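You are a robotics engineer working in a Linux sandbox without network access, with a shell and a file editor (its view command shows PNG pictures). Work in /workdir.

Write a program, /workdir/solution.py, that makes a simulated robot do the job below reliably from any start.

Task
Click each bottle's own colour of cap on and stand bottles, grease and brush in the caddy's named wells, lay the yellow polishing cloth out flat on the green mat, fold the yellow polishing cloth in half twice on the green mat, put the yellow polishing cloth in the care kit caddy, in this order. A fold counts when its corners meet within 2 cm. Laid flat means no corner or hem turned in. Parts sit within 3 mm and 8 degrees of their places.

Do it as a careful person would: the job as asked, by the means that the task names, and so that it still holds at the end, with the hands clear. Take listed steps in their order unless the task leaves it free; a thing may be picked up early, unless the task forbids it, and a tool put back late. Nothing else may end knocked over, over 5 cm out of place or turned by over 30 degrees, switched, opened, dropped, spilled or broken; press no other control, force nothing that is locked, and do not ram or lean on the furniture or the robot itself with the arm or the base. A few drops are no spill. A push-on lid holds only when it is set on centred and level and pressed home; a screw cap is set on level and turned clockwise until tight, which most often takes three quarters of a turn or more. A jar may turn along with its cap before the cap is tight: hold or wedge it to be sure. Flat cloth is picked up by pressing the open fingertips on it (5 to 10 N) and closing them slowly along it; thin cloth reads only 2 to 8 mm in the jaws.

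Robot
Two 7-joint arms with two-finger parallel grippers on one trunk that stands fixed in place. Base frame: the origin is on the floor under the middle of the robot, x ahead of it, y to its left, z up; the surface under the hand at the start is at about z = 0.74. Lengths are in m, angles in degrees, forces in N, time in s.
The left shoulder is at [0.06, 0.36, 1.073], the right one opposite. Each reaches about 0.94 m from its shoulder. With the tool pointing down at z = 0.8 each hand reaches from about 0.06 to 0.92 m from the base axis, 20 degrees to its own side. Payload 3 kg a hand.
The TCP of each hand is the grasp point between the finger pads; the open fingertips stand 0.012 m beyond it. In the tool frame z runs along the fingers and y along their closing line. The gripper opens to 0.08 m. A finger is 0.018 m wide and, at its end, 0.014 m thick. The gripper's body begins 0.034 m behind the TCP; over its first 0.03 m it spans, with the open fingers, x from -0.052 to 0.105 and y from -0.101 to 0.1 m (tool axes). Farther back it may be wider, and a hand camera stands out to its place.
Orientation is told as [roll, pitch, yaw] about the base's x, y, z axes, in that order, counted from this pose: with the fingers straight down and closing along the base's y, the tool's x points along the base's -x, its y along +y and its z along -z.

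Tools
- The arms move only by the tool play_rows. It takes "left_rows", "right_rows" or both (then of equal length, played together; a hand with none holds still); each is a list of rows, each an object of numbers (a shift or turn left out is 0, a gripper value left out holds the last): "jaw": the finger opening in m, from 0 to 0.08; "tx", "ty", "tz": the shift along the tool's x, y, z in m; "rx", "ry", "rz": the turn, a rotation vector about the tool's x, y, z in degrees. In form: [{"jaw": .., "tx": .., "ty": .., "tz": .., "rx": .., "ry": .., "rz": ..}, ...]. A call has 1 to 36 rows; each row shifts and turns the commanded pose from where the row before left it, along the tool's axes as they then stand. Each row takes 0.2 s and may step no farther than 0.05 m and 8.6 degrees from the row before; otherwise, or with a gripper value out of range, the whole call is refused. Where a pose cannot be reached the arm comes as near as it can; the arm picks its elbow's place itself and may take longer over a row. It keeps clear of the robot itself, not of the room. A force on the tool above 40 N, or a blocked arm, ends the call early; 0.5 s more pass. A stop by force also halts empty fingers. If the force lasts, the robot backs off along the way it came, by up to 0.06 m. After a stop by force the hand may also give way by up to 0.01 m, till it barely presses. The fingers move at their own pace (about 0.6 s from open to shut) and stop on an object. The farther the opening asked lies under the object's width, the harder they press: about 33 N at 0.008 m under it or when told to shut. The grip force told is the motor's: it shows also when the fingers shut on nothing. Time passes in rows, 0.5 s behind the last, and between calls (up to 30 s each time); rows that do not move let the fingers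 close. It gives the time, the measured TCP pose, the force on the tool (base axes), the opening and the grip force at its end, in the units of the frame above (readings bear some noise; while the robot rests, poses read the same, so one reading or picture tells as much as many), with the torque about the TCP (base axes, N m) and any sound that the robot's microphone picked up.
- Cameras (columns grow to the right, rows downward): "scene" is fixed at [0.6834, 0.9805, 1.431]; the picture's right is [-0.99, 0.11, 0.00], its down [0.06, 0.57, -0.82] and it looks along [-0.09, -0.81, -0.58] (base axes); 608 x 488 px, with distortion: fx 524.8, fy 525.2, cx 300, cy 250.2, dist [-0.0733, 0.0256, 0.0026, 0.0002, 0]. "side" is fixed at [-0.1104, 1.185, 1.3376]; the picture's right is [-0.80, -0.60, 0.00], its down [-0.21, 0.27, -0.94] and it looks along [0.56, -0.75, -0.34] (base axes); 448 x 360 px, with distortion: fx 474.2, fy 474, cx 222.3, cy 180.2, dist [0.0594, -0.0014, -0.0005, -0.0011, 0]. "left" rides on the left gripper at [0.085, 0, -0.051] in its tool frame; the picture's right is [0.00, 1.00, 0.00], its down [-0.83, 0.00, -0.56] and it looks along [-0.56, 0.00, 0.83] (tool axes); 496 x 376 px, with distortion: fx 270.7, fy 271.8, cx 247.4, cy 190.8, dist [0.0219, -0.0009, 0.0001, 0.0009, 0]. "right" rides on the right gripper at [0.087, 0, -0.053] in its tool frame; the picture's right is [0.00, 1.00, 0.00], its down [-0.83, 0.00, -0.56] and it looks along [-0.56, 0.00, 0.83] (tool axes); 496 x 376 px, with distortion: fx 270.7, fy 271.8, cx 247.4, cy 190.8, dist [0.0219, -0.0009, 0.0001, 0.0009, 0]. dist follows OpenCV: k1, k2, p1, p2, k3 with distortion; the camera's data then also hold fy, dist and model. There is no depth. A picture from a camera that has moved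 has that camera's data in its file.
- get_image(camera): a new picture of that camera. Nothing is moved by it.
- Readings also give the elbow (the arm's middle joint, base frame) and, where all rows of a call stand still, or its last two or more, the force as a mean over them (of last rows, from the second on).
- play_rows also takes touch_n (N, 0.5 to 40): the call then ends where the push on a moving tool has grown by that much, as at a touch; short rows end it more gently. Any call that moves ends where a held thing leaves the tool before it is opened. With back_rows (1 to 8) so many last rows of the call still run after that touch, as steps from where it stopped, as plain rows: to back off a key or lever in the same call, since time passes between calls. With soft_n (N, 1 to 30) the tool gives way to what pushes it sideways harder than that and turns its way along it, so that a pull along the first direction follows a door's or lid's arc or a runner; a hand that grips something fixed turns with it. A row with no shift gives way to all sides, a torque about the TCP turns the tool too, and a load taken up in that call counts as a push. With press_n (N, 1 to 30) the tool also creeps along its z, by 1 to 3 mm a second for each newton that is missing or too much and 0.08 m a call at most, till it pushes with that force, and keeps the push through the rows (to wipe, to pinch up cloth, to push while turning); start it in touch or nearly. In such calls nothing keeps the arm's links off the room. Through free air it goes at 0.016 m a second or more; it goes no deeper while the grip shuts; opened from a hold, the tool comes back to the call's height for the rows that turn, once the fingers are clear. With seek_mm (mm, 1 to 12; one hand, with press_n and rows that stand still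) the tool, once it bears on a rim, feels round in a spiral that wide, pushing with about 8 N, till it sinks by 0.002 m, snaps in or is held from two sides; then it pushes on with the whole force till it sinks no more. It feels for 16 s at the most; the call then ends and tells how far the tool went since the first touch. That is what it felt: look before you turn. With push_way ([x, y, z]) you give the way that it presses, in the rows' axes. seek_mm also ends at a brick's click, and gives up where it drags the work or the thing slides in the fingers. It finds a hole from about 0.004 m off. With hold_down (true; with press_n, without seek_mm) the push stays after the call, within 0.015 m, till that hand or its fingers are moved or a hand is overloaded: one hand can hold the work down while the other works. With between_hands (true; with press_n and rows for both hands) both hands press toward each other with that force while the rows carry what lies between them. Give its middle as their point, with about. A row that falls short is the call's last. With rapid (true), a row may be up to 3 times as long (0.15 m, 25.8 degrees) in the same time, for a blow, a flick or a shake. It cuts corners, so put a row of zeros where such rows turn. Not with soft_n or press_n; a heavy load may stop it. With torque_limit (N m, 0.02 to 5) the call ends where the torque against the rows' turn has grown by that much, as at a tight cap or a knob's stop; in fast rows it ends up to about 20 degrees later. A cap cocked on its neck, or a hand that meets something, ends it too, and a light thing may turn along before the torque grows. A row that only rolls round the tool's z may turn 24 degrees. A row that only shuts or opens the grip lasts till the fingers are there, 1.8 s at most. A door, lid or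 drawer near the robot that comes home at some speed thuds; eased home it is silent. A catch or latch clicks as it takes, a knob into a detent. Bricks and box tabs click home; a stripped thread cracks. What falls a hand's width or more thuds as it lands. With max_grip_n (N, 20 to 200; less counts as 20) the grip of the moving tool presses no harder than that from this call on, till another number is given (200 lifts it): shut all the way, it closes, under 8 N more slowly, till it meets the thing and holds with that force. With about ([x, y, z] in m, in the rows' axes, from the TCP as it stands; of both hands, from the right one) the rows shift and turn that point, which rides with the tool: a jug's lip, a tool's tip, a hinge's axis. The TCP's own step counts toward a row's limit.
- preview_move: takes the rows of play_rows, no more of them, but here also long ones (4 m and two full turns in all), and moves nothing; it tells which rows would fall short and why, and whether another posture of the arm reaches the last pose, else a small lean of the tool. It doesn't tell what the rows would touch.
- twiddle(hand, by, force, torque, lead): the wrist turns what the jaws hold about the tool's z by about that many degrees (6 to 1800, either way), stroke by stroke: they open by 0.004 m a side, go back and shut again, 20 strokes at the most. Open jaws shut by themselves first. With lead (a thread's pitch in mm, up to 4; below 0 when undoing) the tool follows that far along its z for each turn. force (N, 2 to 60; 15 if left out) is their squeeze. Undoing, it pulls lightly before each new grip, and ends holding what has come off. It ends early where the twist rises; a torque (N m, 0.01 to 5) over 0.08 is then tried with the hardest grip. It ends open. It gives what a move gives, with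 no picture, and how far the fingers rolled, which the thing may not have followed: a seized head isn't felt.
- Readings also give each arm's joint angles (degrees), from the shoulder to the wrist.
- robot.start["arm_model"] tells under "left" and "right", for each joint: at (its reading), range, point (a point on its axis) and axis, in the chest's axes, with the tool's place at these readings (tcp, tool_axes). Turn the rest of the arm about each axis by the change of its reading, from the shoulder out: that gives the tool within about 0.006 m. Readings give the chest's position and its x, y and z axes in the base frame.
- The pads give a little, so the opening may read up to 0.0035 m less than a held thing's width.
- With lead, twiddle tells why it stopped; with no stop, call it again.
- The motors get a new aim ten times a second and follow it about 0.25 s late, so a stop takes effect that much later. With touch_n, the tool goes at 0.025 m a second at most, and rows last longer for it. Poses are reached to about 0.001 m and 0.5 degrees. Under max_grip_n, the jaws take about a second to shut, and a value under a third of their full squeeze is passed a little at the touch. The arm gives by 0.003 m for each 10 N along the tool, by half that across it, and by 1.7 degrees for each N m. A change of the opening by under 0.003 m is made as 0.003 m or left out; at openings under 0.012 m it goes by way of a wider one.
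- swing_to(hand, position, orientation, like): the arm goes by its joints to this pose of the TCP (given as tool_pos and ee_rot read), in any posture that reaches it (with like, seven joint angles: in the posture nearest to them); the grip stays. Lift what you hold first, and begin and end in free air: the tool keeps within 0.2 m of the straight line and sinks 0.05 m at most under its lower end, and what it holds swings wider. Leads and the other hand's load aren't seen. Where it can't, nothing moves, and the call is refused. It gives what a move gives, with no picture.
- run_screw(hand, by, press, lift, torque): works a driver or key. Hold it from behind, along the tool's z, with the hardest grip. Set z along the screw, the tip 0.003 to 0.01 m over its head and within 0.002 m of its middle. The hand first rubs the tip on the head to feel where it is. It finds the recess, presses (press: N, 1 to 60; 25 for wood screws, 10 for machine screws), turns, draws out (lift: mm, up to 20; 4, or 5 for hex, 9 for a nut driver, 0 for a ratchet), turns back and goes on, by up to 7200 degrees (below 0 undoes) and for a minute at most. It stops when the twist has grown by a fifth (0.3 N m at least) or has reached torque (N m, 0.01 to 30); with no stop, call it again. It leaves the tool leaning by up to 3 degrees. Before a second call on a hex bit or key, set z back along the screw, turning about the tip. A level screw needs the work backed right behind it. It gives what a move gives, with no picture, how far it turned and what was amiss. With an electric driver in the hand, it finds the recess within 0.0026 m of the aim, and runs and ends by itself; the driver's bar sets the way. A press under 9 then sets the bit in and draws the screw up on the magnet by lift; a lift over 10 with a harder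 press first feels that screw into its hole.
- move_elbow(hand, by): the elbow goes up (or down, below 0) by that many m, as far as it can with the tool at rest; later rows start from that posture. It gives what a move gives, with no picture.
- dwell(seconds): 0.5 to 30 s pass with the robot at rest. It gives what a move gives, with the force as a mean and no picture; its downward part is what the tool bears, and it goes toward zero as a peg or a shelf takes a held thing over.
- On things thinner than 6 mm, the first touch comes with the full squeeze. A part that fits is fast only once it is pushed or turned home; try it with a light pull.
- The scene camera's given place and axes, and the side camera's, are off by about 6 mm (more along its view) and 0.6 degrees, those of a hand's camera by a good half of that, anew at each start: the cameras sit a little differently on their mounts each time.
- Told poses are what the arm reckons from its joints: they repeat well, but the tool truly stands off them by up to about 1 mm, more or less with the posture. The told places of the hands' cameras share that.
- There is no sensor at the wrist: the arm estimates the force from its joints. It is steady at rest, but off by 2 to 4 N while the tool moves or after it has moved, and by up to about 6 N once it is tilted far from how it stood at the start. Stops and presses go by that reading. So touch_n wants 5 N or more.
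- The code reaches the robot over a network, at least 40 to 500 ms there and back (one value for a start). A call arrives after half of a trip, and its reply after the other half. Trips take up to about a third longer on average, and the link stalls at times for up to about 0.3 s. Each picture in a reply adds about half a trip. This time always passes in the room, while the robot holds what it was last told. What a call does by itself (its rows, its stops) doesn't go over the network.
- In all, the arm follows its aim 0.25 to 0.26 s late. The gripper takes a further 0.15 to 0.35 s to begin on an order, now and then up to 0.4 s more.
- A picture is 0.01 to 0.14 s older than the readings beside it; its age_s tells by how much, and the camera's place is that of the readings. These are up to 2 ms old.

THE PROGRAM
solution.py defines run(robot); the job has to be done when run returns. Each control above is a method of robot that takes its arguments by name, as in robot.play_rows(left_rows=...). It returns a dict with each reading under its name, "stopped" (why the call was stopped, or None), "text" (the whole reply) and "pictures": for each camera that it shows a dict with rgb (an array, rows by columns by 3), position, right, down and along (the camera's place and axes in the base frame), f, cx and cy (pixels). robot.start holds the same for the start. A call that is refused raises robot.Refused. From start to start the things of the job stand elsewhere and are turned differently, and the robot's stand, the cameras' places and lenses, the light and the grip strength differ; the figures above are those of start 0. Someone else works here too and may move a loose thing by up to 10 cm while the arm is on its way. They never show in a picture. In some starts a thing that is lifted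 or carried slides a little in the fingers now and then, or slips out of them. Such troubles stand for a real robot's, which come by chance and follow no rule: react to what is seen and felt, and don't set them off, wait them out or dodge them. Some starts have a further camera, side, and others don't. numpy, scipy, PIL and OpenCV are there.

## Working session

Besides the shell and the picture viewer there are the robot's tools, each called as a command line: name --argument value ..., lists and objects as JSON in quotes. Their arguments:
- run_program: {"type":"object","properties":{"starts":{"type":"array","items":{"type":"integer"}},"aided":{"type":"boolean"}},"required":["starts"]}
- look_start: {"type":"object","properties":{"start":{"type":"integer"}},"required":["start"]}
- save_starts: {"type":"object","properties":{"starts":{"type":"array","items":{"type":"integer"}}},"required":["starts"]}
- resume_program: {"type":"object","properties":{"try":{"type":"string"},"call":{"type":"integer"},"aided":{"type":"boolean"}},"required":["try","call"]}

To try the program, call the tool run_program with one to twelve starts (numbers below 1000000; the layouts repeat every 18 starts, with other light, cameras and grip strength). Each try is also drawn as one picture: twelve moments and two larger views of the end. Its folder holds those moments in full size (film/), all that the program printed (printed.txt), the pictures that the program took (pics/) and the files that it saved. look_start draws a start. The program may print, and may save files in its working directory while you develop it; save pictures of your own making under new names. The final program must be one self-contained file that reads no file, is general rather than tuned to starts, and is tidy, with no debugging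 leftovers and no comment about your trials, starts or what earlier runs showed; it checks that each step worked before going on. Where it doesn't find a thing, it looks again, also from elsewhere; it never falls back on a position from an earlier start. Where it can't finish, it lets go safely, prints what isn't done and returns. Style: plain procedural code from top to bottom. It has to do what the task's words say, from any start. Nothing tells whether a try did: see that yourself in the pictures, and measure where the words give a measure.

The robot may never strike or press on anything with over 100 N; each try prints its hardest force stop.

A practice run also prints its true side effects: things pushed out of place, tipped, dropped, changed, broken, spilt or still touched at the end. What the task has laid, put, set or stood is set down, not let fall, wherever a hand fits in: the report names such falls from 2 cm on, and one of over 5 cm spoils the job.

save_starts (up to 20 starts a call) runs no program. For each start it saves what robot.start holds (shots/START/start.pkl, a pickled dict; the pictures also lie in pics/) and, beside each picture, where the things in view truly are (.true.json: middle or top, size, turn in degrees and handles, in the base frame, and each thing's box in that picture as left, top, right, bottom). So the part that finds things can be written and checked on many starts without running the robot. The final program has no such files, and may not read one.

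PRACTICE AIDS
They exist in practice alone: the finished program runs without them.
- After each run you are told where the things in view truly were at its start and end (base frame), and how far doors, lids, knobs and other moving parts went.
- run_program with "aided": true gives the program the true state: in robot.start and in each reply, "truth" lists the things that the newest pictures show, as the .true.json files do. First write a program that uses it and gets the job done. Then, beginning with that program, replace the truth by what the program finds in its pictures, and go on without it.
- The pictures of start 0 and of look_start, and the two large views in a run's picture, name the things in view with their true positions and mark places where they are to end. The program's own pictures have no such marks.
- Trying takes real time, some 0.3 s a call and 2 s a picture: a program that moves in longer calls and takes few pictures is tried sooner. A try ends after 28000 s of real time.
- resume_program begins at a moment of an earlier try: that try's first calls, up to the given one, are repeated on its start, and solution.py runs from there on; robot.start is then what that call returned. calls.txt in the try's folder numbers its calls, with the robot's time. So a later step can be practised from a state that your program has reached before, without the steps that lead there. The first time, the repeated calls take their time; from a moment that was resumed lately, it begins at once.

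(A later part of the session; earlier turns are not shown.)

run_program --starts '[40,41,42,43,44,45,46,47,48,49,52,53]' --aided true

```text
start 40: the program ran to its end; ended at 915 s after 405 calls; force stops 0; side effects: none; picture: runs/072_start40/film.png
truly, at the start (base frame, m): oil bottle middle [0.797, -0.101, 0.784], turned -41.0 degrees; wash bottle middle [0.719, 0.009, 0.789], turned 12.0 degrees; grease tub middle [0.65, 0.063, 0.759], turned -115.0 degrees; chain brush middle [0.55, 0.169, 0.758], turned -133.0 degrees; bottle cap middle [0.602, 0.113, 0.75], turned -6.0 degrees; bottle cap middle [0.472, 0.238, 0.75], turned 24.0 degrees; yellow polishing cloth middle [0.673, -0.162, 0.756], its own corners [[0.66, -0.191, 0.741], [0.603, -0.105, 0.741], [0.601, -0.195, 0.776], [0.763, -0.276, 0.744]], 27% lying open; green mat top [0.78, 0.309, 0.742], turned 135.0 degrees; care kit caddy top [0.448, 0.05, 0.744], turned -135.0 degrees; care kit caddy middle [0.479, 0.019, 0.751], turned -135.0 degrees
truly, at the end (base frame, m): oil bottle middle [0.594, -0.001, 0.788], turned -21.0 degrees; wash bottle middle [0.564, -0.031, 0.793], turned 23.0 degrees; grease tub middle [0.531, -0.064, 0.763], turned -75.0 degrees; chain brush middle [0.5, -0.096, 0.762], turned -135.0 degrees; bottle cap middle [0.594, -0.001, 0.826], turned 11.0 degrees; bottle cap middle [0.564, -0.031, 0.836], turned 24.0 degrees; yellow polishing cloth middle [0.733, 0.254, 0.744], its own corners [[0.717, 0.072, 0.757], [0.559, 0.258, 0.754], [0.743, 0.449, 0.749], [0.916, 0.257, 0.758]], 99% lying open; green mat top [0.78, 0.309, 0.742], turned 135.0 degrees; care kit caddy top [0.448, 0.05, 0.744], turned -135.0 degrees; orange t-shirt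 middle [0.87, 0.019, 0.762], its own corners (two of the hem, then the upper outer ends) [[0.889, 0.071, 0.743], [0.871, 0.012, 0.742], [0.803, 0.039, 0.741], [0.982, -0.032, 0.741]], the middle of its top edge [0.862, -0.038, 0.742], 22% lying open; care kit caddy middle [0.479, 0.019, 0.751], turned -135.0 degrees

start 41: the program ran to its end; ended at 946 s after 431 calls; force stops 0; side effects: none; picture: runs/072_start41/film.png
truly, at the start (base frame, m): oil bottle middle [0.792, -0.112, 0.784], turned 151.0 degrees; wash bottle middle [0.719, -0.002, 0.789], turned -125.0 degrees; grease tub middle [0.67, 0.052, 0.759], turned 162.0 degrees; chain brush middle [0.538, 0.155, 0.758], turned 69.0 degrees; bottle cap middle [0.607, 0.096, 0.75], turned -160.0 degrees; bottle cap middle [0.498, 0.224, 0.75], turned -37.0 degrees; yellow polishing cloth middle [0.684, -0.206, 0.755], its own corners [[0.655, -0.229, 0.744], [0.608, -0.153, 0.741], [0.663, -0.26, 0.748], [0.766, -0.321, 0.741]], 26% lying open; green mat top [0.78, 0.309, 0.742], turned 135.0 degrees; care kit caddy top [0.448, 0.05, 0.744], turned -135.0 degrees; care kit caddy middle [0.479, 0.019, 0.751], turned -135.0 degrees; orange t-shirt middle [0.87, 0.019, 0.762], its own corners (two of the hem, then the upper outer ends) [[0.889, 0.071, 0.743], [0.871, 0.012, 0.742], [0.803, 0.039, 0.741], [0.982, -0.032, 0.741]], the middle of its top edge [0.862, -0.038, 0.742], 22% lying open
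truly, at the end (base frame, m): oil bottle middle [0.595, -0.001, 0.788], turned -180.0 degrees; wash bottle middle [0.563, -0.031, 0.793], turned -135.0 degrees; grease tub middle [0.532, -0.064, 0.763], turned -148.0 degrees; chain brush middle [0.499, -0.096, 0.762], turned 46.0 degrees; bottle cap middle [0.595, -0.001, 0.826], turned -132.0 degrees; bottle cap middle [0.563, -0.031, 0.836], turned -87.0 degrees; yellow polishing cloth middle [0.707, 0.255, 0.744], its own corners [[0.512, 0.25, 0.745], [0.716, 0.071, 0.749], [0.902, 0.261, 0.743], [0.705, 0.437, 0.755]], 100% lying open; green mat top [0.78, 0.309, 0.742], turned 135.0 degrees; care kit caddy top [0.448, 0.05, 0.744], turned -135.0 degrees; care kit caddy middle [0.479, 0.019, 0.751], turned -135.0 degrees

start 42: the program ran to its end; ended at 892 s after 420 calls; force stops 0; side effects: none; picture: runs/072_start42/film.png
truly, at the start (base frame, m): oil bottle middle [0.664, 0.022, 0.784], turned 11.0 degrees; wash bottle middle [0.75, -0.044, 0.789], turned 21.0 degrees; grease tub middle [0.636, 0.086, 0.759], turned -133.0 degrees; chain brush middle [0.582, 0.144, 0.758], turned -174.0 degrees; bottle cap middle [0.518, 0.196, 0.75], turned -165.0 degrees; bottle cap middle [0.418, 0.189, 0.75], turned 37.0 degrees; yellow polishing cloth middle [0.642, -0.204, 0.756], its own corners [[0.623, -0.229, 0.741], [0.576, -0.149, 0.741], [0.638, -0.253, 0.779], [0.732, -0.318, 0.741]], 28% lying open; green mat top [0.78, 0.309, 0.742], turned 135.0 degrees; care kit caddy top [0.448, 0.05, 0.744], turned -135.0 degrees; care kit caddy middle [0.479, 0.019, 0.751], turned -135.0 degrees
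truly, at the end (base frame, m): oil bottle middle [0.594, 0.0, 0.788], turned 20.0 degrees; wash bottle middle [0.564, -0.03, 0.793], turned 30.0 degrees; grease tub middle [0.531, -0.064, 0.763], turned -169.0 degrees; chain brush middle [0.5, -0.096, 0.762], turned -134.0 degrees; bottle cap middle [0.594, 0.0, 0.826], turned -156.0 degrees; bottle cap middle [0.564, -0.03, 0.836], turned -65.0 degrees; yellow polishing cloth middle [0.449, 0.057, 0.749], its own corners [[0.449, 0.149, 0.755], [0.441, 0.139, 0.751], [0.447, 0.15, 0.746], [0.447, 0.146, 0.75]], 26% lying open; green mat top [0.78, 0.309, 0.742], turned 135.0 degrees; care kit caddy top [0.448, 0.05, 0.744], turned -135.0 degrees; care kit caddy middle [0.479, 0.019, 0.751], turned -135.0 degrees; orange t-shirt middle [0.87, 0.019, 0.762], its own corners (two of the hem, then the upper outer ends) [[0.889, 0.071, 0.743], [0.871, 0.012, 0.742], [0.803, 0.039, 0.741], [0.982, -0.032, 0.741]], the middle of its top edge [0.862, -0.038, 0.742], 22% lying open

start 43: the program ran to its end; ended at 351 s after 180 calls; force stops 0; side effects: none; picture: runs/072_start43/film.png
truly, at the start (base frame, m): oil bottle middle [0.652, 0.134, 0.784], turned 133.0 degrees; wash bottle middle [0.695, 0.043, 0.789], turned 23.0 degrees; grease tub middle [0.584, 0.177, 0.759], turned -141.0 degrees; chain brush middle [0.506, 0.232, 0.758], turned -135.0 degrees; bottle cap middle [0.546, 0.283, 0.75], turned -92.0 degrees; bottle cap middle [0.485, 0.319, 0.75], turned -60.0 degrees; yellow polishing cloth middle [0.647, -0.129, 0.755], its own corners [[0.639, -0.154, 0.741], [0.584, -0.071, 0.741], [0.601, -0.197, 0.752], [0.744, -0.243, 0.741]], 30% lying open; green mat top [0.744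, 0.415, 0.742], turned 135.0 degrees; care kit caddy top [0.413, 0.156, 0.744], turned -135.0 degrees; care kit caddy middle [0.443, 0.125, 0.751], turned -135.0 degrees; orange t-shirt middle [0.834, 0.125, 0.762], its own corners (two of the hem, then the upper outer ends) [[0.854, 0.177, 0.743], [0.836, 0.118, 0.742], [0.768, 0.145, 0.741], [0.947, 0.074, 0.741]], the middle of its top edge [0.827, 0.068, 0.742], 22% lying open
truly, at the end (base frame, m): oil bottle middle [0.65, 0.128, 0.784], turned 135.0 degrees; wash bottle middle [0.696, 0.042, 0.789], turned 23.0 degrees; grease tub middle [0.581, 0.151, 0.76], turned -154.0 degrees; chain brush middle [0.465, 0.011, 0.762], turned -135.0 degrees; bottle cap middle [0.65, 0.128, 0.822], turned -100.0 degrees; bottle cap middle [0.696, 0.042, 0.832], turned -41.0 degrees; yellow polishing cloth middle [0.647, -0.129, 0.755], its own corners [[0.639, -0.154, 0.741], [0.584, -0.071, 0.741], [0.601, -0.197, 0.752], [0.744, -0.243, 0.741]], 30% lying open; green mat top [0.744, 0.415, 0.742], turned 135.0 degrees; care kit caddy top [0.413, 0.156, 0.744], turned -135.0 degrees; care kit caddy middle [0.443, 0.125, 0.751], turned -135.0 degrees; orange t-shirt middle [0.834, 0.125, 0.762], its own corners (two of the hem, then the upper outer ends) [[0.854, 0.177, 0.743], [0.836, 0.118, 0.742], [0.768, 0.145, 0.741], [0.947, 0.074, 0.741]], the middle of its top edge [0.827, 0.068, 0.742], 22% lying open

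start 44: the program ran to its end; ended at 910 s after 372 calls; force stops 0; side effects: none; picture: runs/072_start44/film.png
truly, at the start (base frame, m): oil bottle middle [0.642, 0.052, 0.784], turned -144.0 degrees; wash bottle middle [0.589, -0.037, 0.789], turned 43.0 degrees; grease tub middle [0.595, 0.087, 0.759], turned 49.0 degrees; chain brush middle [0.538, 0.159, 0.758], turned 99.0 degrees; bottle cap middle [0.506, 0.215, 0.75], turned -51.0 degrees; bottle cap middle [0.685, -0.041, 0.75], turned -105.0 degrees; yellow polishing cloth middle [0.689, -0.172, 0.754], its own corners [[0.671, -0.208, 0.741], [0.602, -0.151, 0.742], [0.738, -0.158, 0.76], [0.832, -0.204, 0.741]], 23% lying open; green mat top [0.744, 0.345, 0.742], turned 135.0 degrees; care kit caddy top [0.413, 0.085, 0.744], turned -135.0 degrees; care kit caddy middle [0.443, 0.054, 0.751], turned -135.0 degrees
truly, at the end (base frame, m): oil bottle middle [0.561, 0.038, 0.788], turned -93.0 degrees; wash bottle middle [0.53, 0.007, 0.793], turned 42.0 degrees; grease tub middle [0.497, -0.026, 0.763], turned 48.0 degrees; chain brush middle [0.465, -0.06, 0.762], turned 46.0 degrees; bottle cap middle [0.561, 0.038, 0.826], turned 10.0 degrees; bottle cap middle [0.53, 0.007, 0.836], turned -107.0 degrees; yellow polishing cloth middle [0.772, 0.246, 0.747], its own corners [[0.847, 0.407, 0.745], [0.716, 0.316, 0.756], [0.692, 0.089, 0.752], [0.743, 0.335, 0.75]], 36% lying open; green mat top [0.744, 0.345, 0.742], turned 135.0 degrees; care kit caddy top [0.413, 0.086, 0.744], turned -134.0 degrees; orange t-shirt middle [0.834, 0.054, 0.762], its own corners (two of the hem, then the upper outer ends) [[0.854, 0.106, 0.743], [0.836, 0.047, 0.742], [0.768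, 0.075, 0.741], [0.947, 0.004, 0.741]], the middle of its top edge [0.827, -0.003, 0.742], 22% lying open; care kit caddy middle [0.444, 0.056, 0.751], turned -134.0 degrees

start 45: the program ran to its end; ended at 930 s after 446 calls; force stops 4, the hardest at 53 N; side effects: none; picture: runs/072_start45/film.png
truly, at the start (base frame, m): oil bottle middle [0.638, 0.045, 0.784], turned -149.0 degrees; wash bottle middle [0.67, -0.01, 0.789], turned 141.0 degrees; grease tub middle [0.559, 0.144, 0.759], turned -133.0 degrees; chain brush middle [0.502, 0.206, 0.758], turned -125.0 degrees; bottle cap middle [0.429, 0.244, 0.75], turned -125.0 degrees; bottle cap middle [0.448, 0.289, 0.75], turned 98.0 degrees; yellow polishing cloth middle [0.673, -0.14, 0.756], its own corners [[0.665, -0.172, 0.743], [0.608, -0.092, 0.741], [0.655, -0.192, 0.755], [0.769, -0.245, 0.741]], 27% lying open; green mat top [0.744, 0.345, 0.742], turned 135.0 degrees; care kit caddy top [0.413, 0.085, 0.744], turned -135.0 degrees; care kit caddy middle [0.443, 0.054, 0.751], turned -135.0 degrees; orange t-shirt middle [0.834, 0.054, 0.762], its own corners (two of the hem, then the upper outer ends) [[0.854, 0.106, 0.743], [0.836, 0.047, 0.742], [0.768, 0.075, 0.741], [0.947, 0.004, 0.741]], the middle of its top edge [0.827, -0.003, 0.742], 22% lying open
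truly, at the end (base frame, m): oil bottle middle [0.56, 0.034, 0.788], turned -149.0 degrees; wash bottle middle [0.529, 0.003, 0.793], turned 127.0 degrees; grease tub middle [0.495, -0.03, 0.763], turned -100.0 degrees; chain brush middle [0.463, -0.061, 0.762], turned -135.0 degrees; bottle cap middle [0.56, 0.034, 0.826], turned -83.0 degrees; bottle cap middle [0.529, 0.003, 0.836], turned 103.0 degrees; yellow polishing cloth middle [0.665, 0.316, 0.745], its own corners [[0.526, 0.259, 0.747], [0.717, 0.455, 0.743], [0.716, 0.459, 0.744], [0.525, 0.267, 0.743]], 51% lying open; green mat top [0.744, 0.345, 0.742], turned 135.0 degrees; care kit caddy top [0.413, 0.085, 0.744], turned -135.0 degrees; care kit caddy middle [0.443, 0.054, 0.751], turned -135.0 degrees; orange t-shirt middle [0.834, 0.054, 0.762], its own corners (two of the hem, then the upper outer ends) [[0.854, 0.106, 0.743], [0.836, 0.047, 0.742], [0.768, 0.075, 0.741], [0.947, 0.004, 0.741]], the middle of its top edge [0.827, -0.003, 0.742], 22% lying open

start 46: the program ran to its end; ended at 815 s after 353 calls; force stops 0; side effects: none; picture: runs/072_start46/film.png
truly, at the start (base frame, m): oil bottle middle [0.734, 0.008, 0.784], turned -174.0 degrees; wash bottle middle [0.757, -0.062, 0.789], turned -47.0 degrees; grease tub middle [0.537, 0.142, 0.759], turned 44.0 degrees; chain brush middle [0.639, -0.057, 0.758], turned 139.0 degrees; bottle cap middle [0.598, 0.125, 0.75], turned 86.0 degrees; bottle cap middle [0.5, 0.235, 0.75], turned -71.0 degrees; yellow polishing cloth middle [0.672, -0.214, 0.757], its own corners [[0.653, -0.246, 0.741], [0.596, -0.171, 0.741], [0.606, -0.268, 0.791], [0.78, -0.315, 0.741]], 30% lying open; green mat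 top [0.78, 0.309, 0.742], turned 135.0 degrees; care kit caddy top [0.448, 0.05, 0.744], turned -135.0 degrees; care kit caddy middle [0.479, 0.019, 0.751], turned -135.0 degrees; orange t-shirt middle [0.87, 0.019, 0.762], its own corners (two of the hem, then the upper outer ends) [[0.889, 0.071, 0.743], [0.871, 0.012, 0.742], [0.803, 0.039, 0.741], [0.982, -0.032, 0.741]], the middle of its top edge [0.862, -0.038, 0.742], 22% lying open
truly, at the end (base frame, m): oil bottle middle [0.595, -0.001, 0.788], turned -155.0 degrees; wash bottle middle [0.564, -0.031, 0.793], turned -37.0 degrees; grease tub middle [0.532, -0.064, 0.763], turned 34.0 degrees; chain brush middle [0.5, -0.098, 0.762], turned 45.0 degrees; bottle cap middle [0.595, -0.001, 0.826], turned 105.0 degrees; bottle cap middle [0.564, -0.031, 0.836], turned -111.0 degrees; yellow polishing cloth middle [0.453, 0.053, 0.749], its own corners [[0.449, 0.145, 0.745], [0.446, 0.144, 0.753], [0.452, 0.148, 0.752], [0.449, 0.146, 0.747]], 26% lying open; green mat top [0.78, 0.309, 0.742], turned 135.0 degrees; care kit caddy top [0.448, 0.05, 0.744], turned -135.0 degrees; care kit caddy middle [0.479, 0.019, 0.751], turned -135.0 degrees; orange t-shirt middle [0.87, 0.019, 0.762], its own corners (two of the hem, then the upper outer ends) [[0.889, 0.071, 0.743], [0.871, 0.012, 0.742], [0.803, 0.04, 0.741], [0.982, -0.032, 0.741]], the middle of its top edge [0.862, -0.038, 0.742], 22% lying open

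start 47: the program ran to its end; ended at 923 s after 425 calls; force stops 0; side effects: none; picture: runs/072_start47/film.png
truly, at the start (base frame, m): oil bottle middle [0.704, -0.027, 0.784], turned -23.0 degrees; wash bottle middle [0.605, 0.097, 0.789], turned -91.0 degrees; grease tub middle [0.55, 0.141, 0.759], turned -150.0 degrees; chain brush middle [0.425, 0.254, 0.758], turned -126.0 degrees; bottle cap middle [0.43, 0.321, 0.75], turned 114.0 degrees; bottle cap middle [0.51, 0.227, 0.75], turned -150.0 degrees; yellow polishing cloth middle [0.63, -0.138, 0.756], its own corners [[0.626, -0.165, 0.741], [0.549, -0.096, 0.741], [0.623, -0.193, 0.755], [0.717, -0.242, 0.741]], 27% lying open; green mat top [0.709, 0.38, 0.742], turned 135.0 degrees; care kit caddy top [0.377, 0.121, 0.744], turned -135.0 degrees; orange t-shirt middle [0.799, 0.089, 0.762], its own corners (two of the hem, then the upper outer ends) [[0.818, 0.141, 0.743], [0.8, 0.082, 0.742], [0.732, 0.11, 0.741], [0.911, 0.039, 0.741]], the middle of its top edge [0.792, 0.032, 0.742], 22% lying open; care kit caddy middle [0.408, 0.09, 0.751], turned -135.0 degrees
truly, at the end (base frame, m): oil bottle middle [0.523, 0.071, 0.788], turned -2.0 degrees; wash bottle middle [0.494, 0.04, 0.793], turned -102.0 degrees; grease tub middle [0.461, 0.007, 0.763], turned -155.0 degrees; chain brush middle [0.43, -0.025, 0.762], turned -135.0 degrees; bottle cap middle [0.523, 0.071, 0.826], turned 93.0 degrees; bottle cap middle [0.494, 0.04, 0.836], turned -161.0 degrees; yellow polishing cloth middle [0.689, 0.287, 0.745], its own corners [[0.55, 0.263, 0.743], [0.557, 0.223, 0.743], [0.739, 0.422, 0.743], [0.773, 0.416, 0.743]], 51% lying open; green mat top [0.709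, 0.38, 0.742], turned 135.0 degrees; care kit caddy top [0.377, 0.121, 0.744], turned -135.0 degrees; orange t-shirt middle [0.799, 0.09, 0.761], its own corners (two of the hem, then the upper outer ends) [[0.819, 0.142, 0.743], [0.801, 0.083, 0.742], [0.732, 0.111, 0.741], [0.911, 0.039, 0.741]], the middle of its top edge [0.791, 0.033, 0.742], 22% lying open

start 48: the program ran to its end; ended at 923 s after 420 calls; force stops 0; side effects: none; picture: runs/072_start48/film.png
truly, at the start (base frame, m): oil bottle middle [0.651, 0.013, 0.784], turned 159.0 degrees; wash bottle middle [0.751, -0.056, 0.789], turned -61.0 degrees; grease tub middle [0.556, 0.151, 0.759], turned -121.0 degrees; chain brush middle [0.485, 0.186, 0.758], turned -128.0 degrees; bottle cap middle [0.463, 0.269, 0.75], turned -4.0 degrees; bottle cap middle [0.506, 0.243, 0.75], turned 83.0 degrees; yellow polishing cloth middle [0.653, -0.166, 0.755], its own corners [[0.621, -0.195, 0.742], [0.581, -0.117, 0.741], [0.66, -0.214, 0.77], [0.754, -0.271, 0.741]], 27% lying open; green mat top [0.744, 0.345, 0.742], turned 135.0 degrees; care kit caddy top [0.413, 0.085, 0.744], turned -135.0 degrees; care kit caddy middle [0.443, 0.054, 0.751], turned -135.0 degrees; orange t-shirt middle [0.834, 0.054, 0.762], its own corners (two of the hem, then the upper outer ends) [[0.854, 0.106, 0.743], [0.836, 0.047, 0.742], [0.768, 0.075, 0.741], [0.947, 0.004, 0.741]], the middle of its top edge [0.827, -0.003, 0.742], 22% lying open
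truly, at the end (base frame, m): oil bottle middle [0.559, 0.034, 0.788], turned 169.0 degrees; wash bottle middle [0.529, 0.004, 0.793], turned -51.0 degrees; grease tub middle [0.496, -0.029, 0.763], turned -131.0 degrees; chain brush middle [0.464, -0.061, 0.762], turned -135.0 degrees; bottle cap middle [0.559, 0.034, 0.826], turned 7.0 degrees; bottle cap middle [0.529, 0.004, 0.836], turned 43.0 degrees; yellow polishing cloth middle [0.62, 0.192, 0.745], its own corners [[0.654, 0.355, 0.747], [0.726, 0.103, 0.755], [0.721, 0.084, 0.756], [0.495, 0.218, 0.75]], 55% lying open; green mat top [0.744, 0.345, 0.742], turned 135.0 degrees; care kit caddy top [0.413, 0.085, 0.744], turned -135.0 degrees; orange t-shirt middle [0.834, 0.054, 0.762], its own corners (two of the hem, then the upper outer ends) [[0.854, 0.106, 0.743], [0.836, 0.047, 0.742], [0.768, 0.075, 0.741], [0.947, 0.004, 0.741]], the middle of its top edge [0.827, -0.003, 0.742], 22% lying open; care kit caddy middle [0.443, 0.054, 0.751], turned -135.0 degrees

start 49: the program ran to its end; ended at 659 s after 314 calls; force stops 0; side effects: none; picture: runs/072_start49/film.png
truly, at the start (base frame, m): oil bottle middle [0.501, -0.307, 0.784], turned -174.0 degrees; wash bottle middle [0.473, -0.364, 0.789], turned -130.0 degrees; grease tub middle [0.489, -0.241, 0.759], turned -170.0 degrees; chain brush middle [0.474, -0.086, 0.758], turned 170.0 degrees; bottle cap middle [0.519, -0.046, 0.75], turned -172.0 degrees; bottle cap middle [0.519, -0.176, 0.75], turned 72.0 degrees; yellow polishing cloth middle [0.362, -0.442, 0.755], its own corners [[0.345, -0.456, 0.741], [0.361, -0.363, 0.741], [0.28, -0.47, 0.767], [0.361, -0.592, 0.741]], 29% lying open; green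 mat top [0.77, -0.182, 0.742], turned 90.0 degrees; care kit caddy top [0.352, -0.131, 0.744], turned -180.0 degrees; care kit caddy middle [0.352, -0.175, 0.751], turned -180.0 degrees; orange t-shirt middle [0.628, -0.452, 0.762], its own corners (two of the hem, then the upper outer ends) [[0.679, -0.428, 0.743], [0.624, -0.458, 0.742], [0.596, -0.39, 0.741], [0.672, -0.567, 0.741]], the middle of its top edge [0.583, -0.487, 0.742], 22% lying open
truly, at the end (base frame, m): oil bottle middle [0.424, -0.268, 0.788], turned 176.0 degrees; wash bottle middle [0.38, -0.269, 0.793], turned -119.0 degrees; grease tub middle [0.333, -0.268, 0.763], turned -130.0 degrees; chain brush middle [0.288, -0.268, 0.762], turned -180.0 degrees; bottle cap middle [0.424, -0.268, 0.826], turned 168.0 degrees; bottle cap middle [0.38, -0.269, 0.836], turned 43.0 degrees; yellow polishing cloth middle [0.358, -0.127, 0.749], its own corners [[0.424, -0.06, 0.751], [0.417, -0.063, 0.755], [0.423, -0.066, 0.75], [0.411, -0.079, 0.752]], 26% lying open; green mat top [0.77, -0.182, 0.742], turned 90.0 degrees; care kit caddy top [0.355, -0.129, 0.744], turned 180.0 degrees; care kit caddy middle [0.355, -0.172, 0.751], turned 180.0 degrees; orange t-shirt middle [0.628, -0.451, 0.762], its own corners (two of the hem, then the upper outer ends) [[0.679, -0.428, 0.743], [0.624, -0.458, 0.742], [0.596, -0.39, 0.741], [0.672, -0.567, 0.741]], the middle of its top edge [0.583, -0.487, 0.742], 22% lying open

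start 52: the program ran to its end; ended at 913 s after 427 calls; force stops 0; side effects: none; picture: runs/072_start52/film.png
truly, at the start (base frame, m): oil bottle middle [0.609, 0.075, 0.784], turned -149.0 degrees; wash bottle middle [0.523, 0.15, 0.789], turned 133.0 degrees; grease tub middle [0.424, 0.278, 0.759], turned -166.0 degrees; chain brush middle [0.678, 0.017, 0.758], turned -40.0 degrees; bottle cap middle [0.476, 0.24, 0.75], turned 32.0 degrees; bottle cap middle [0.556, 0.2, 0.75], turned -88.0 degrees; yellow polishing cloth middle [0.63, -0.16, 0.756], its own corners [[0.623, -0.192, 0.741], [0.558, -0.119, 0.741], [0.647, -0.189, 0.778], [0.729, -0.263, 0.741]], 26% lying open; green mat top [0.709, 0.38, 0.742], turned 135.0 degrees; care kit caddy top [0.377, 0.121, 0.744], turned -135.0 degrees; care kit caddy middle [0.408, 0.09, 0.751], turned -135.0 degrees; orange t-shirt middle [0.799, 0.089, 0.762], its own corners (two of the hem, then the upper outer ends) [[0.818, 0.141, 0.743], [0.8, 0.082, 0.742], [0.732, 0.11, 0.741], [0.911, 0.039, 0.741]], the middle of its top edge [0.792, 0.032, 0.742], 22% lying open
truly, at the end (base frame, m): oil bottle middle [0.524, 0.071, 0.788], turned -79.0 degrees; wash bottle middle [0.494, 0.04, 0.793], turned 123.0 degrees; grease tub middle [0.46, 0.007, 0.763], turned -177.0 degrees; chain brush middle [0.428, -0.024, 0.762], turned -135.0 degrees; bottle cap middle [0.524, 0.071, 0.826], turned 102.0 degrees; bottle cap middle [0.494, 0.04, 0.836], turned -97.0 degrees; yellow polishing cloth middle [0.648, 0.328, 0.743], its own corners [[0.655, 0.522, 0.743], [0.831, 0.328, 0.759], [0.64, 0.136, 0.746], [0.455, 0.337, 0.743]], 100% lying open; green mat top [0.709,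 0.38, 0.742], turned 135.0 degrees; care kit caddy top [0.377, 0.121, 0.744], turned -135.0 degrees; orange t-shirt middle [0.799, 0.089, 0.762], its own corners (two of the hem, then the upper outer ends) [[0.818, 0.142, 0.743], [0.8, 0.082, 0.742], [0.732, 0.11, 0.741], [0.911, 0.039, 0.741]], the middle of its top edge [0.792, 0.032, 0.742], 22% lying open

start 53: the program ran to its end; ended at 943 s after 467 calls; force stops 1, the hardest at 40 N; side effects: none; picture: runs/072_start53/film.png
truly, at the start (base frame, m): oil bottle middle [0.662, 0.041, 0.784], turned -122.0 degrees; wash bottle middle [0.752, -0.035, 0.789], turned -109.0 degrees; grease tub middle [0.624, 0.078, 0.759], turned -135.0 degrees; chain brush middle [0.574, 0.129, 0.758], turned -144.0 degrees; bottle cap middle [0.495, 0.239, 0.75], turned -129.0 degrees; bottle cap middle [0.498, 0.168, 0.75], turned -102.0 degrees; yellow polishing cloth middle [0.703, -0.214, 0.757], its own corners [[0.721, -0.23, 0.741], [0.625, -0.188, 0.741], [0.733, -0.263, 0.783], [0.828, -0.282, 0.741]], 25% lying open; green mat top [0.78, 0.309, 0.742], turned 135.0 degrees; care kit caddy top [0.448, 0.05, 0.744], turned -135.0 degrees; care kit caddy middle [0.479, 0.019, 0.751], turned -135.0 degrees
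truly, at the end (base frame, m): oil bottle middle [0.595, 0.0, 0.788], turned -53.0 degrees; wash bottle middle [0.564, -0.031, 0.793], turned -99.0 degrees; grease tub middle [0.532, -0.064, 0.763], turned -135.0 degrees; chain brush middle [0.5, -0.095, 0.762], turned -135.0 degrees; bottle cap middle [0.595, 0.0, 0.826], turned -49.0 degrees; bottle cap middle [0.564, -0.031, 0.836], turned -102.0 degrees; yellow polishing cloth middle [0.702, 0.274, 0.745], its own corners [[0.56, 0.218, 0.743], [0.566, 0.226, 0.745], [0.754, 0.418, 0.755], [0.755, 0.416, 0.743]], 49% lying open; green mat top [0.78, 0.309, 0.742], turned 135.0 degrees; care kit caddy top [0.448, 0.05, 0.744], turned -135.0 degrees; care kit caddy middle [0.479, 0.019, 0.751], turned -135.0 degrees; orange t-shirt middle [0.87, 0.019, 0.762], its own corners (two of the hem, then the upper outer ends) [[0.889, 0.071, 0.743], [0.871, 0.012, 0.742], [0.803, 0.039, 0.741], [0.982, -0.032, 0.741]], the middle of its top edge [0.862, -0.038, 0.742], 22% lying open
```

```bash
cd /workdir; python3 t49.py 072 | cut -c1-900; python3 t56.py 072
```

```text
40: !the oil cap is not in the fingers. 27 K 44 S (l1.6 r2.6) 57 K 79 T 76 S 89 87 (l0.0 r0.0) !miss 86 98O m m m 98 91 98O m m m 89 !END time
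41: [t207 26] K 49 S 64 98O F1 [290x149 g19,28] F2 (l2.5) !miss [287x156 g17,35] X 45 K 38 S 40 K 79 88 [100O] m m [100O] F1 [283x144 g5,5] F2 (l3.7) [153x148 g25e23] X K 39 S 57 !END time
42: [t230 28] K 78 S 86 (l2.1 r0.0) !miss 82 98O m m (l1.6 r1.8) 99 98O m m [100O] m m [100O] [100O] m m [100O] m [100O] F1 [282x144 g3,10] F2 (l4.3) [146x145 g12e6] ST (l5.6) [145x144 g17e15] EV [147x145 g13e6] **DONE t891
43: !slip !the grease is not in the fingers. !the grease is not where it was seen. !the grease is not where it was seen. !the grease is not where it was seen. !stand the grease in its well; stand the wash 
44: [t282 23] K 78 S 96 98O F1 [284x145 g17,17] F2 (l3.4) [157x153 g35e34] X K 40 S 59 98O F1 [291x148 g16,24] X K 55 T 52 S 54 K 35 S !END time
45: !the wash cap stopped on the nozzle. !slip 27 K 49 S 65 99O F1 [283x144 g8,10] F2 (l3.7) [145x143 g11e6] ST (l6.5) [144x143 g11e4] **DONE t549 [144x143 g11e4] AGAIN 25 K (r0.0) !miss 25 K 39 S 42 K 91 S 99 (l14.3 r42.8) !stopped in row 11 (right hand): the force on  !stopped in row 2 (right hand): the force on t 98 (l22.9 r48.7) !stopped in row 12 (right hand): the force on  !stopped in row 3 (right hand): the force on t 98 99O m 99O m 99O F1 !END time
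46: [t244 30] K 40 S 82 87 98O F1 [280x146 g5,5] F2 (l3.3) [152x147 g16e14] X K 38 S !slip 53 98O F1 [286x144 g9,12] F2 (l3.5) [150x146 g16e16] ST (l5.1) [150x142 g21e19] EV [145x145 g9e6] **DONE t813 [145x144 g9e6]
47: [t237 27] K 53 S 83 (l0.0 r1.8) !miss 83 99O m 99O F1 [282x143 g10,13] F2 (l3.8) [149x143 g16e11] ST (l6.1) [143x143 g17e14] EV [144x142 g11e10] **DONE t574 [144x142 g11e9] AGAIN 25 K (r0.0) !miss 25 K 34 S 35 K 49 S (l0.0 r3.4) !miss 51 40 K 48 S 51 !END time
48: !the wash cap is not in the fingers. 27 K (r9.6) 82 S (l2.2 r10.4) 95 98O F1 [280x143 g2,5] F2 (l5.9) [150x147 g15e13] ST (l6.7) [152x140 g23e21] EV [148x142 g9e10] **DONE t559 [147x141 g9e8] AGAIN 24 K 28 S 28 K 49 S 50 K 56 S 62 K 44 S 44 46 K !END time
49: [t213 28] K 33 S 59 K 63 S 65 K 43 S 96O m 97O m 97O 97O m 97O F1 [284x144 g4,40] F2 (r3.6) [148x144 g26e4] ST (r6.7) [145x142 g22e13] EV [146x144 g22e6] **DONE t645 [146x143 g22e7] [145x144 g23e6]
52: [t268 26] K (r7.0) 52 S (l3.2 r7.0) 60 (l0.0 r3.0) !slip 57 60 K 89 (l0.0 r5.4) !miss 88 98O m 98O m 98O (l0.0 r1.9) !miss 96 98O m m 98O m 98O 99 99O m m !END time
53: !stopped in row 1 (left hand): the force on th 25 K 52 S 74 98O F1 [282x146 g8,9] F2 (l3.9) [150x145 g14e15] ST (l5.6) [158x139 g25e27] EV [157x139 g25e27] EV [147x147 g10e10] **DONE t524 [146x146 g10e8] AGAIN 25 K 43 S 46 K (r0.0) !miss 45 K 56 S 98 98O m 98O m 98O (l0.0 r2.0) !miss 97 98O m m 99O F1 !END time
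07241 83 F1 top( -1,-1) bot(  5,-2) z[6,1,1,1] w3.7 | top ( 16,-14) bot (  7, -4) e (  0, -3) z [12,4,3,5] gap 25
07242 82 F1 top(  2, 2) bot( -2,-9) z[5,4,1,4] w4.3 | top (  7,  3) bot (  1, -1) e ( -7,  0) z [10,10,6,1] gap 12
07244 50 F1 top(  0,13) bot(  1,16) z[13,1,7,3] w3.4 | top ( 25,-18) bot ( 10, -2) e (  1, -1) z [15,9,1,2] gap 35
07245 57 F1 top( 10,-3) bot( -4,-4) z[2,3,1,7] w3.7 | top (  8,  0) bot (  7,  1) e (  1, -3) z [7,7,2,1] gap 11
07246 54 F1 top( -4,-4) bot(  4,-3) z[4,2,3,5] w3.3 | top (  9, -9) bot (  6, -5) e ( -1, -3) z [9,9,2,1] gap 16
07246 74 F1 top( 11,-6) bot( -8, 3) z[7,6,1,1] w3.5 | top ( 16, -3) bot (  1,  3) e ( -3, -2) z [9,7,3,1] gap 16
07247 57 F1 top( -4, 8) bot(  6,-11) z[6,1,1,2] w3.8 | top (  8,  2) bot ( 15, -2) e ( -1, -2) z [12,4,2,1] gap 16
07248 55 F1 top(  3,-4) bot(  1, 1) z[1,1,2,4] w5.9 | top (  9, -7) bot (  6, -3) e (  2, -2) z [9,8,4,3] gap 15
07249 63 F1 top(  3,-1) bot(-30,-28) z[3,1,1,1] w3.6 | top (  6,  4) bot ( -2,-19) e (-12,-23) z [19,12,13,12] gap 26
07253 55 F1 top(  3,-7) bot( -3,-1) z[6,1,1,8] w3.9 | top ( 10, -9) bot (  0, -4) e ( -6, -2) z [7,5,3,1] gap 14
```

```bash
cd /workdir && wc -l src/*.py && cat src/p0_head.py
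```

```text
   110 src/dev.py
   182 src/exp.py
    23 src/exp10.py
    42 src/exp2.py
    31 src/exp3.py
    32 src/exp4.py
    21 src/exp5.py
    19 src/exp6.py
    17 src/exp7.py
    42 src/exp8.py
    74 src/exp9.py
    98 src/p0_head.py
   331 src/p1_motion.py
   465 src/p2_vision.py
   331 src/p3_parts.py
   552 src/p4_cloth.py
    87 src/p5_run.py
     2 src/state.py
  2459 total
"""Packs a bicycle care kit: caps the bottles, fills the caddy, then spreads, folds and stows the cloth.

A pose is [x, y, z, yaw, lean_x, lean_y]: the TCP, the turn about the fingers, and the level
direction in which the fingers lean, with the lean in degrees as its length.
"""
import itertools

import cv2
import numpy as np
from scipy.optimize import least_squares
from scipy.spatial.transform import Rotation

HANDS = ('left', 'right')
OTHER = {'left': 'right', 'right': 'left'}
TABLE = 0.74
MAT_TOP = TABLE + 0.002
CLOTH_LEVEL = MAT_TOP + 0.003
TRAVEL_Z, CARRY_Z = TABLE + 0.16, TABLE + 0.22

# The robot: link lengths, the wrist's reach, the least room between the arms, and the hand as boxes (x, y and z limits in tool axes).
UPPER_ARM, FOREARM, WRIST_OFFSET, HAND_LENGTH = 0.3266, 0.3928, 0.088, 0.207
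REACH, CROWD = 0.703, 0.01
TIP = 0.012
FINGERS_DOWN = np.diag([-1.0, 1.0, -1.0])
CAMERA_AT, SIGHT_LINE = np.array([0.086, 0.0, -0.052]), np.array([-0.42, 0.0, 0.907])
HAND_BOXES = np.array([[[-0.035, 0.035], [-0.102, 0.102], [-0.11, -0.034]],
                       [[-0.053, 0.0], [-0.03, 0.03], [-0.11, -0.034]],
                       [[0.0, 0.106], [-0.025, 0.025], [-0.11, -0.036]],
                       [[-0.06, 0.06], [-0.06, 0.06], [-0.28, -0.11]]])

# The things of the job. A label is its u, v and z on the caddy, its length and its breadth.
MAT_SIZE = np.array([0.44, 0.325])
CADDY_SIZE, CADDY_TOP, CADDY_FLOOR = np.array([0.18, 0.268]), TABLE + 0.022, TABLE + 0.004
LABELS = np.array([[0.0697, -0.0529, CADDY_TOP, 0.0238, 0.0106], [0.0251, -0.0529, CADDY_TOP, 0.0374, 0.0093],
                   [-0.0217, -0.0527, CADDY_TOP, 0.0373, 0.0072], [-0.0665, -0.0526, CADDY_TOP, 0.0371, 0.0084],
                   [-0.0006, 0.0452, CADDY_FLOOR, 0.051, 0.011]])
WELLS = {'brush': (-0.0669, -0.0944), 'grease': (-0.0221, -0.0946), 'wash': (0.0248, -0.0948), 'oil': (0.0678, -0.095)}
TRAY, TRAY_HALF = (0.0, 0.044), 0.083
BOTTLES = ('oil', 'wash')
CAP_RADIUS, CAP_HEIGHT = 0.0095, 0.02
CAP_SECTIONS = [(True, [(0.0, CAP_RADIUS), (CAP_HEIGHT, CAP_RADIUS)])]
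PARTS = {
    'oil': {'colour': 'blue', 'seat': 0.072, 'sections': [
        (True, [(0.0, 0.0145), (0.027, 0.0145)]), (False, [(0.027, 0.0145), (0.052, 0.0145)]),
        (True, [(0.052, 0.0145), (0.064, 0.0145), (0.072, 0.007)]), (False, [(0.072, 0.006), (0.078, 0.006), (0.088, 0.002)])]},
    'wash': {'colour': 'green', 'seat': 0.082, 'sections': [
        (True, [(0.0, 0.0175), (0.028, 0.0175)]), (False, [(0.028, 0.0175), (0.061, 0.0175)]),
        (True, [(0.061, 0.0175), (0.074, 0.0175), (0.082, 0.007)]), (False, [(0.082, 0.006), (0.088, 0.006), (0.098, 0.002)])]},
    'oil cap': {'colour': 'blue', 'sections': CAP_SECTIONS},
    'wash cap': {'colour': 'green', 'sections': CAP_SECTIONS},
    'brush': {'colour': 'wood', 'sections': [(False, [(0.0, 0.01), (0.02, 0.01)]), (True, [(0.02, 0.01), (0.036, 0.01)])]},
    'grease': {'colour': 'light', 'sections': [(False, [(0.0, 0.02), (0.038, 0.02)]), (True, [(0.038, 0.02)])]}}

# Places to look at on the bench (u, v), and from how far.
LOOKOUTS = ((-0.3, 0.04, 0.38), (-0.29, -0.26, 0.38), (-0.08, -0.05, 0.38), (-0.45, -0.3, 0.3), (-0.45, 0.02, 0.3),
            (-0.27, -0.15, 0.26), (-0.27, 0.08, 0.26), (-0.27, -0.36, 0.26), (0.05, 0.0, 0.38))
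CLOTH_LOOKOUTS = ((-0.42, -0.3), (-0.08, 0.0), (-0.3, 0.0), (0.1, 0.0), (-0.2, -0.3))

# The length of the cloth's side, and the least and the most that its outline measures after one and after two good folds.
SIDE = 0.27
FOLDED = {1: ((0.27, 0.132), (0.29, 0.15)), 2: ((0.135, 0.128), (0.151, 0.151))}
# How far apart the corners that show may lie, and how far off the middle the first fold is made, as its upper half comes out longer.
CORNER_GAP, OVERLAP = 0.0165, 0.002
# How the cloth is pinched: at a corner, well inside its edge, at the middle of a hem, at the middle of its first fold, and by its
# second fold. For each the opening, how far in from the cloth's edge and then along the closing line, the push, the least that it
# reads in the jaws, and whether the inner finger stays put while the outer one sweeps the edge up.
PINCHES = {'corner': {'jaw': 0.034, 'inset': 0.0105, 'depth': 0.003, 'tilt': 0, 'roll': 3, 'press': 8, 'least': 0.001, 'sweep': True},
           'body': {'jaw': 0.04, 'inset': 0.045, 'depth': 0.0, 'tilt': 0, 'roll': 0, 'press': 8, 'least': 0.001, 'sweep': False},
           'hem': {'jaw': 0.044, 'inset': 0.012, 'depth': 0.0, 'tilt': 0, 'roll': 0, 'press': 8, 'least': 0.001, 'sweep': False},
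           'centre': {'jaw': 0.044, 'inset': 0.014, 'depth': 0.0, 'tilt': 0, 'roll': 0, 'press': 8, 'least': 0.0029, 'sweep': False},
           'spine': {'jaw': 0.06, 'inset': 0.028, 'depth': 0.0, 'tilt': 0, 'roll': 0, 'press': 10, 'least': 0.002, 'sweep': True}}
# The ways on which the hands lay the cloth: how far past the place that it is to lie on, how high, and how far the fingers lean.
# Two hands lay it whole or halved, from in front of the bench or else from over it. One hand lays it by a corner or by its centre.
TWO_HAND_PATHS = {
    'whole': (np.array([(-0.22, 0.29, 0), (-0.22, 0.12, 0), (-0.16, 0.05, 0), (0.07, 0.035, 0), (0.1, 0.02, 0)]),
              np.array([(-0.2, 0.3, 0), (-0.2, 0.265, 0), (-0.12, 0.24, 0), (-0.04, 0.19, 0), (0.04, 0.11, 0), (0.09, 0.04, 0), (0.11, 0.02, 0)])),
    'halved': (np.array([(-0.21, 0.17, 0), (-0.21, 0.06, 0), (-0.17, 0.035, 0), (0.02, 0.02, 0)]),
               np.array([(-0.15, 0.165, 30), (-0.1, 0.125, 30), (-0.03, 0.1, 30), (0.05, 0.04, 20), (0.06, 0.022, 5)]))}
TWO_HAND_PATHS['roughly'] = (TWO_HAND_PATHS['whole'][0] + np.outer([0, 0, 0, 1, 1], [0.035, 0, 0]), TWO_HAND_PATHS['whole'][1])
KITE_PATH = np.array([(-0.22, 0.42), (-0.23, 0.3), (-0.23, 0.12), (-0.16, 0.05), (0.14, 0.028)])
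CENTRE_PATH = ((-0.225, 0.21, 35), (-0.225, 0.07, 35), (-0.17, 0.04, 35), (0.04, 0.03, 25))
STOW_PATH = ((-0.2, 0.04), (-0.12, 0.046), (-0.06, 0.046), (0.005, 0.04), (0.025, 0.027))
# The height at which fingertips just brush flat cloth, and how far the outline falls short of a corner that is curled.
SKIM, CURLED = MAT_TOP + 0.0055, 0.0075
# Shut fingers read less than the first with no cloth between them, and more than the second where they have jammed on the way.
EMPTY, JAMMED = 0.001, 0.007

TRIES, CLOTH_STEPS = 5, 30

robot = None
readings = {}      # the newest value of every reading
aims = {}          # hand -> the pose it was last sent to
mounts = {}        # hand -> correction of its camera's place and turn
world = {}         # what has been found on the bench


class Trouble(Exception):
    """A step did not go as planned; the caller looks again and retries."""
```

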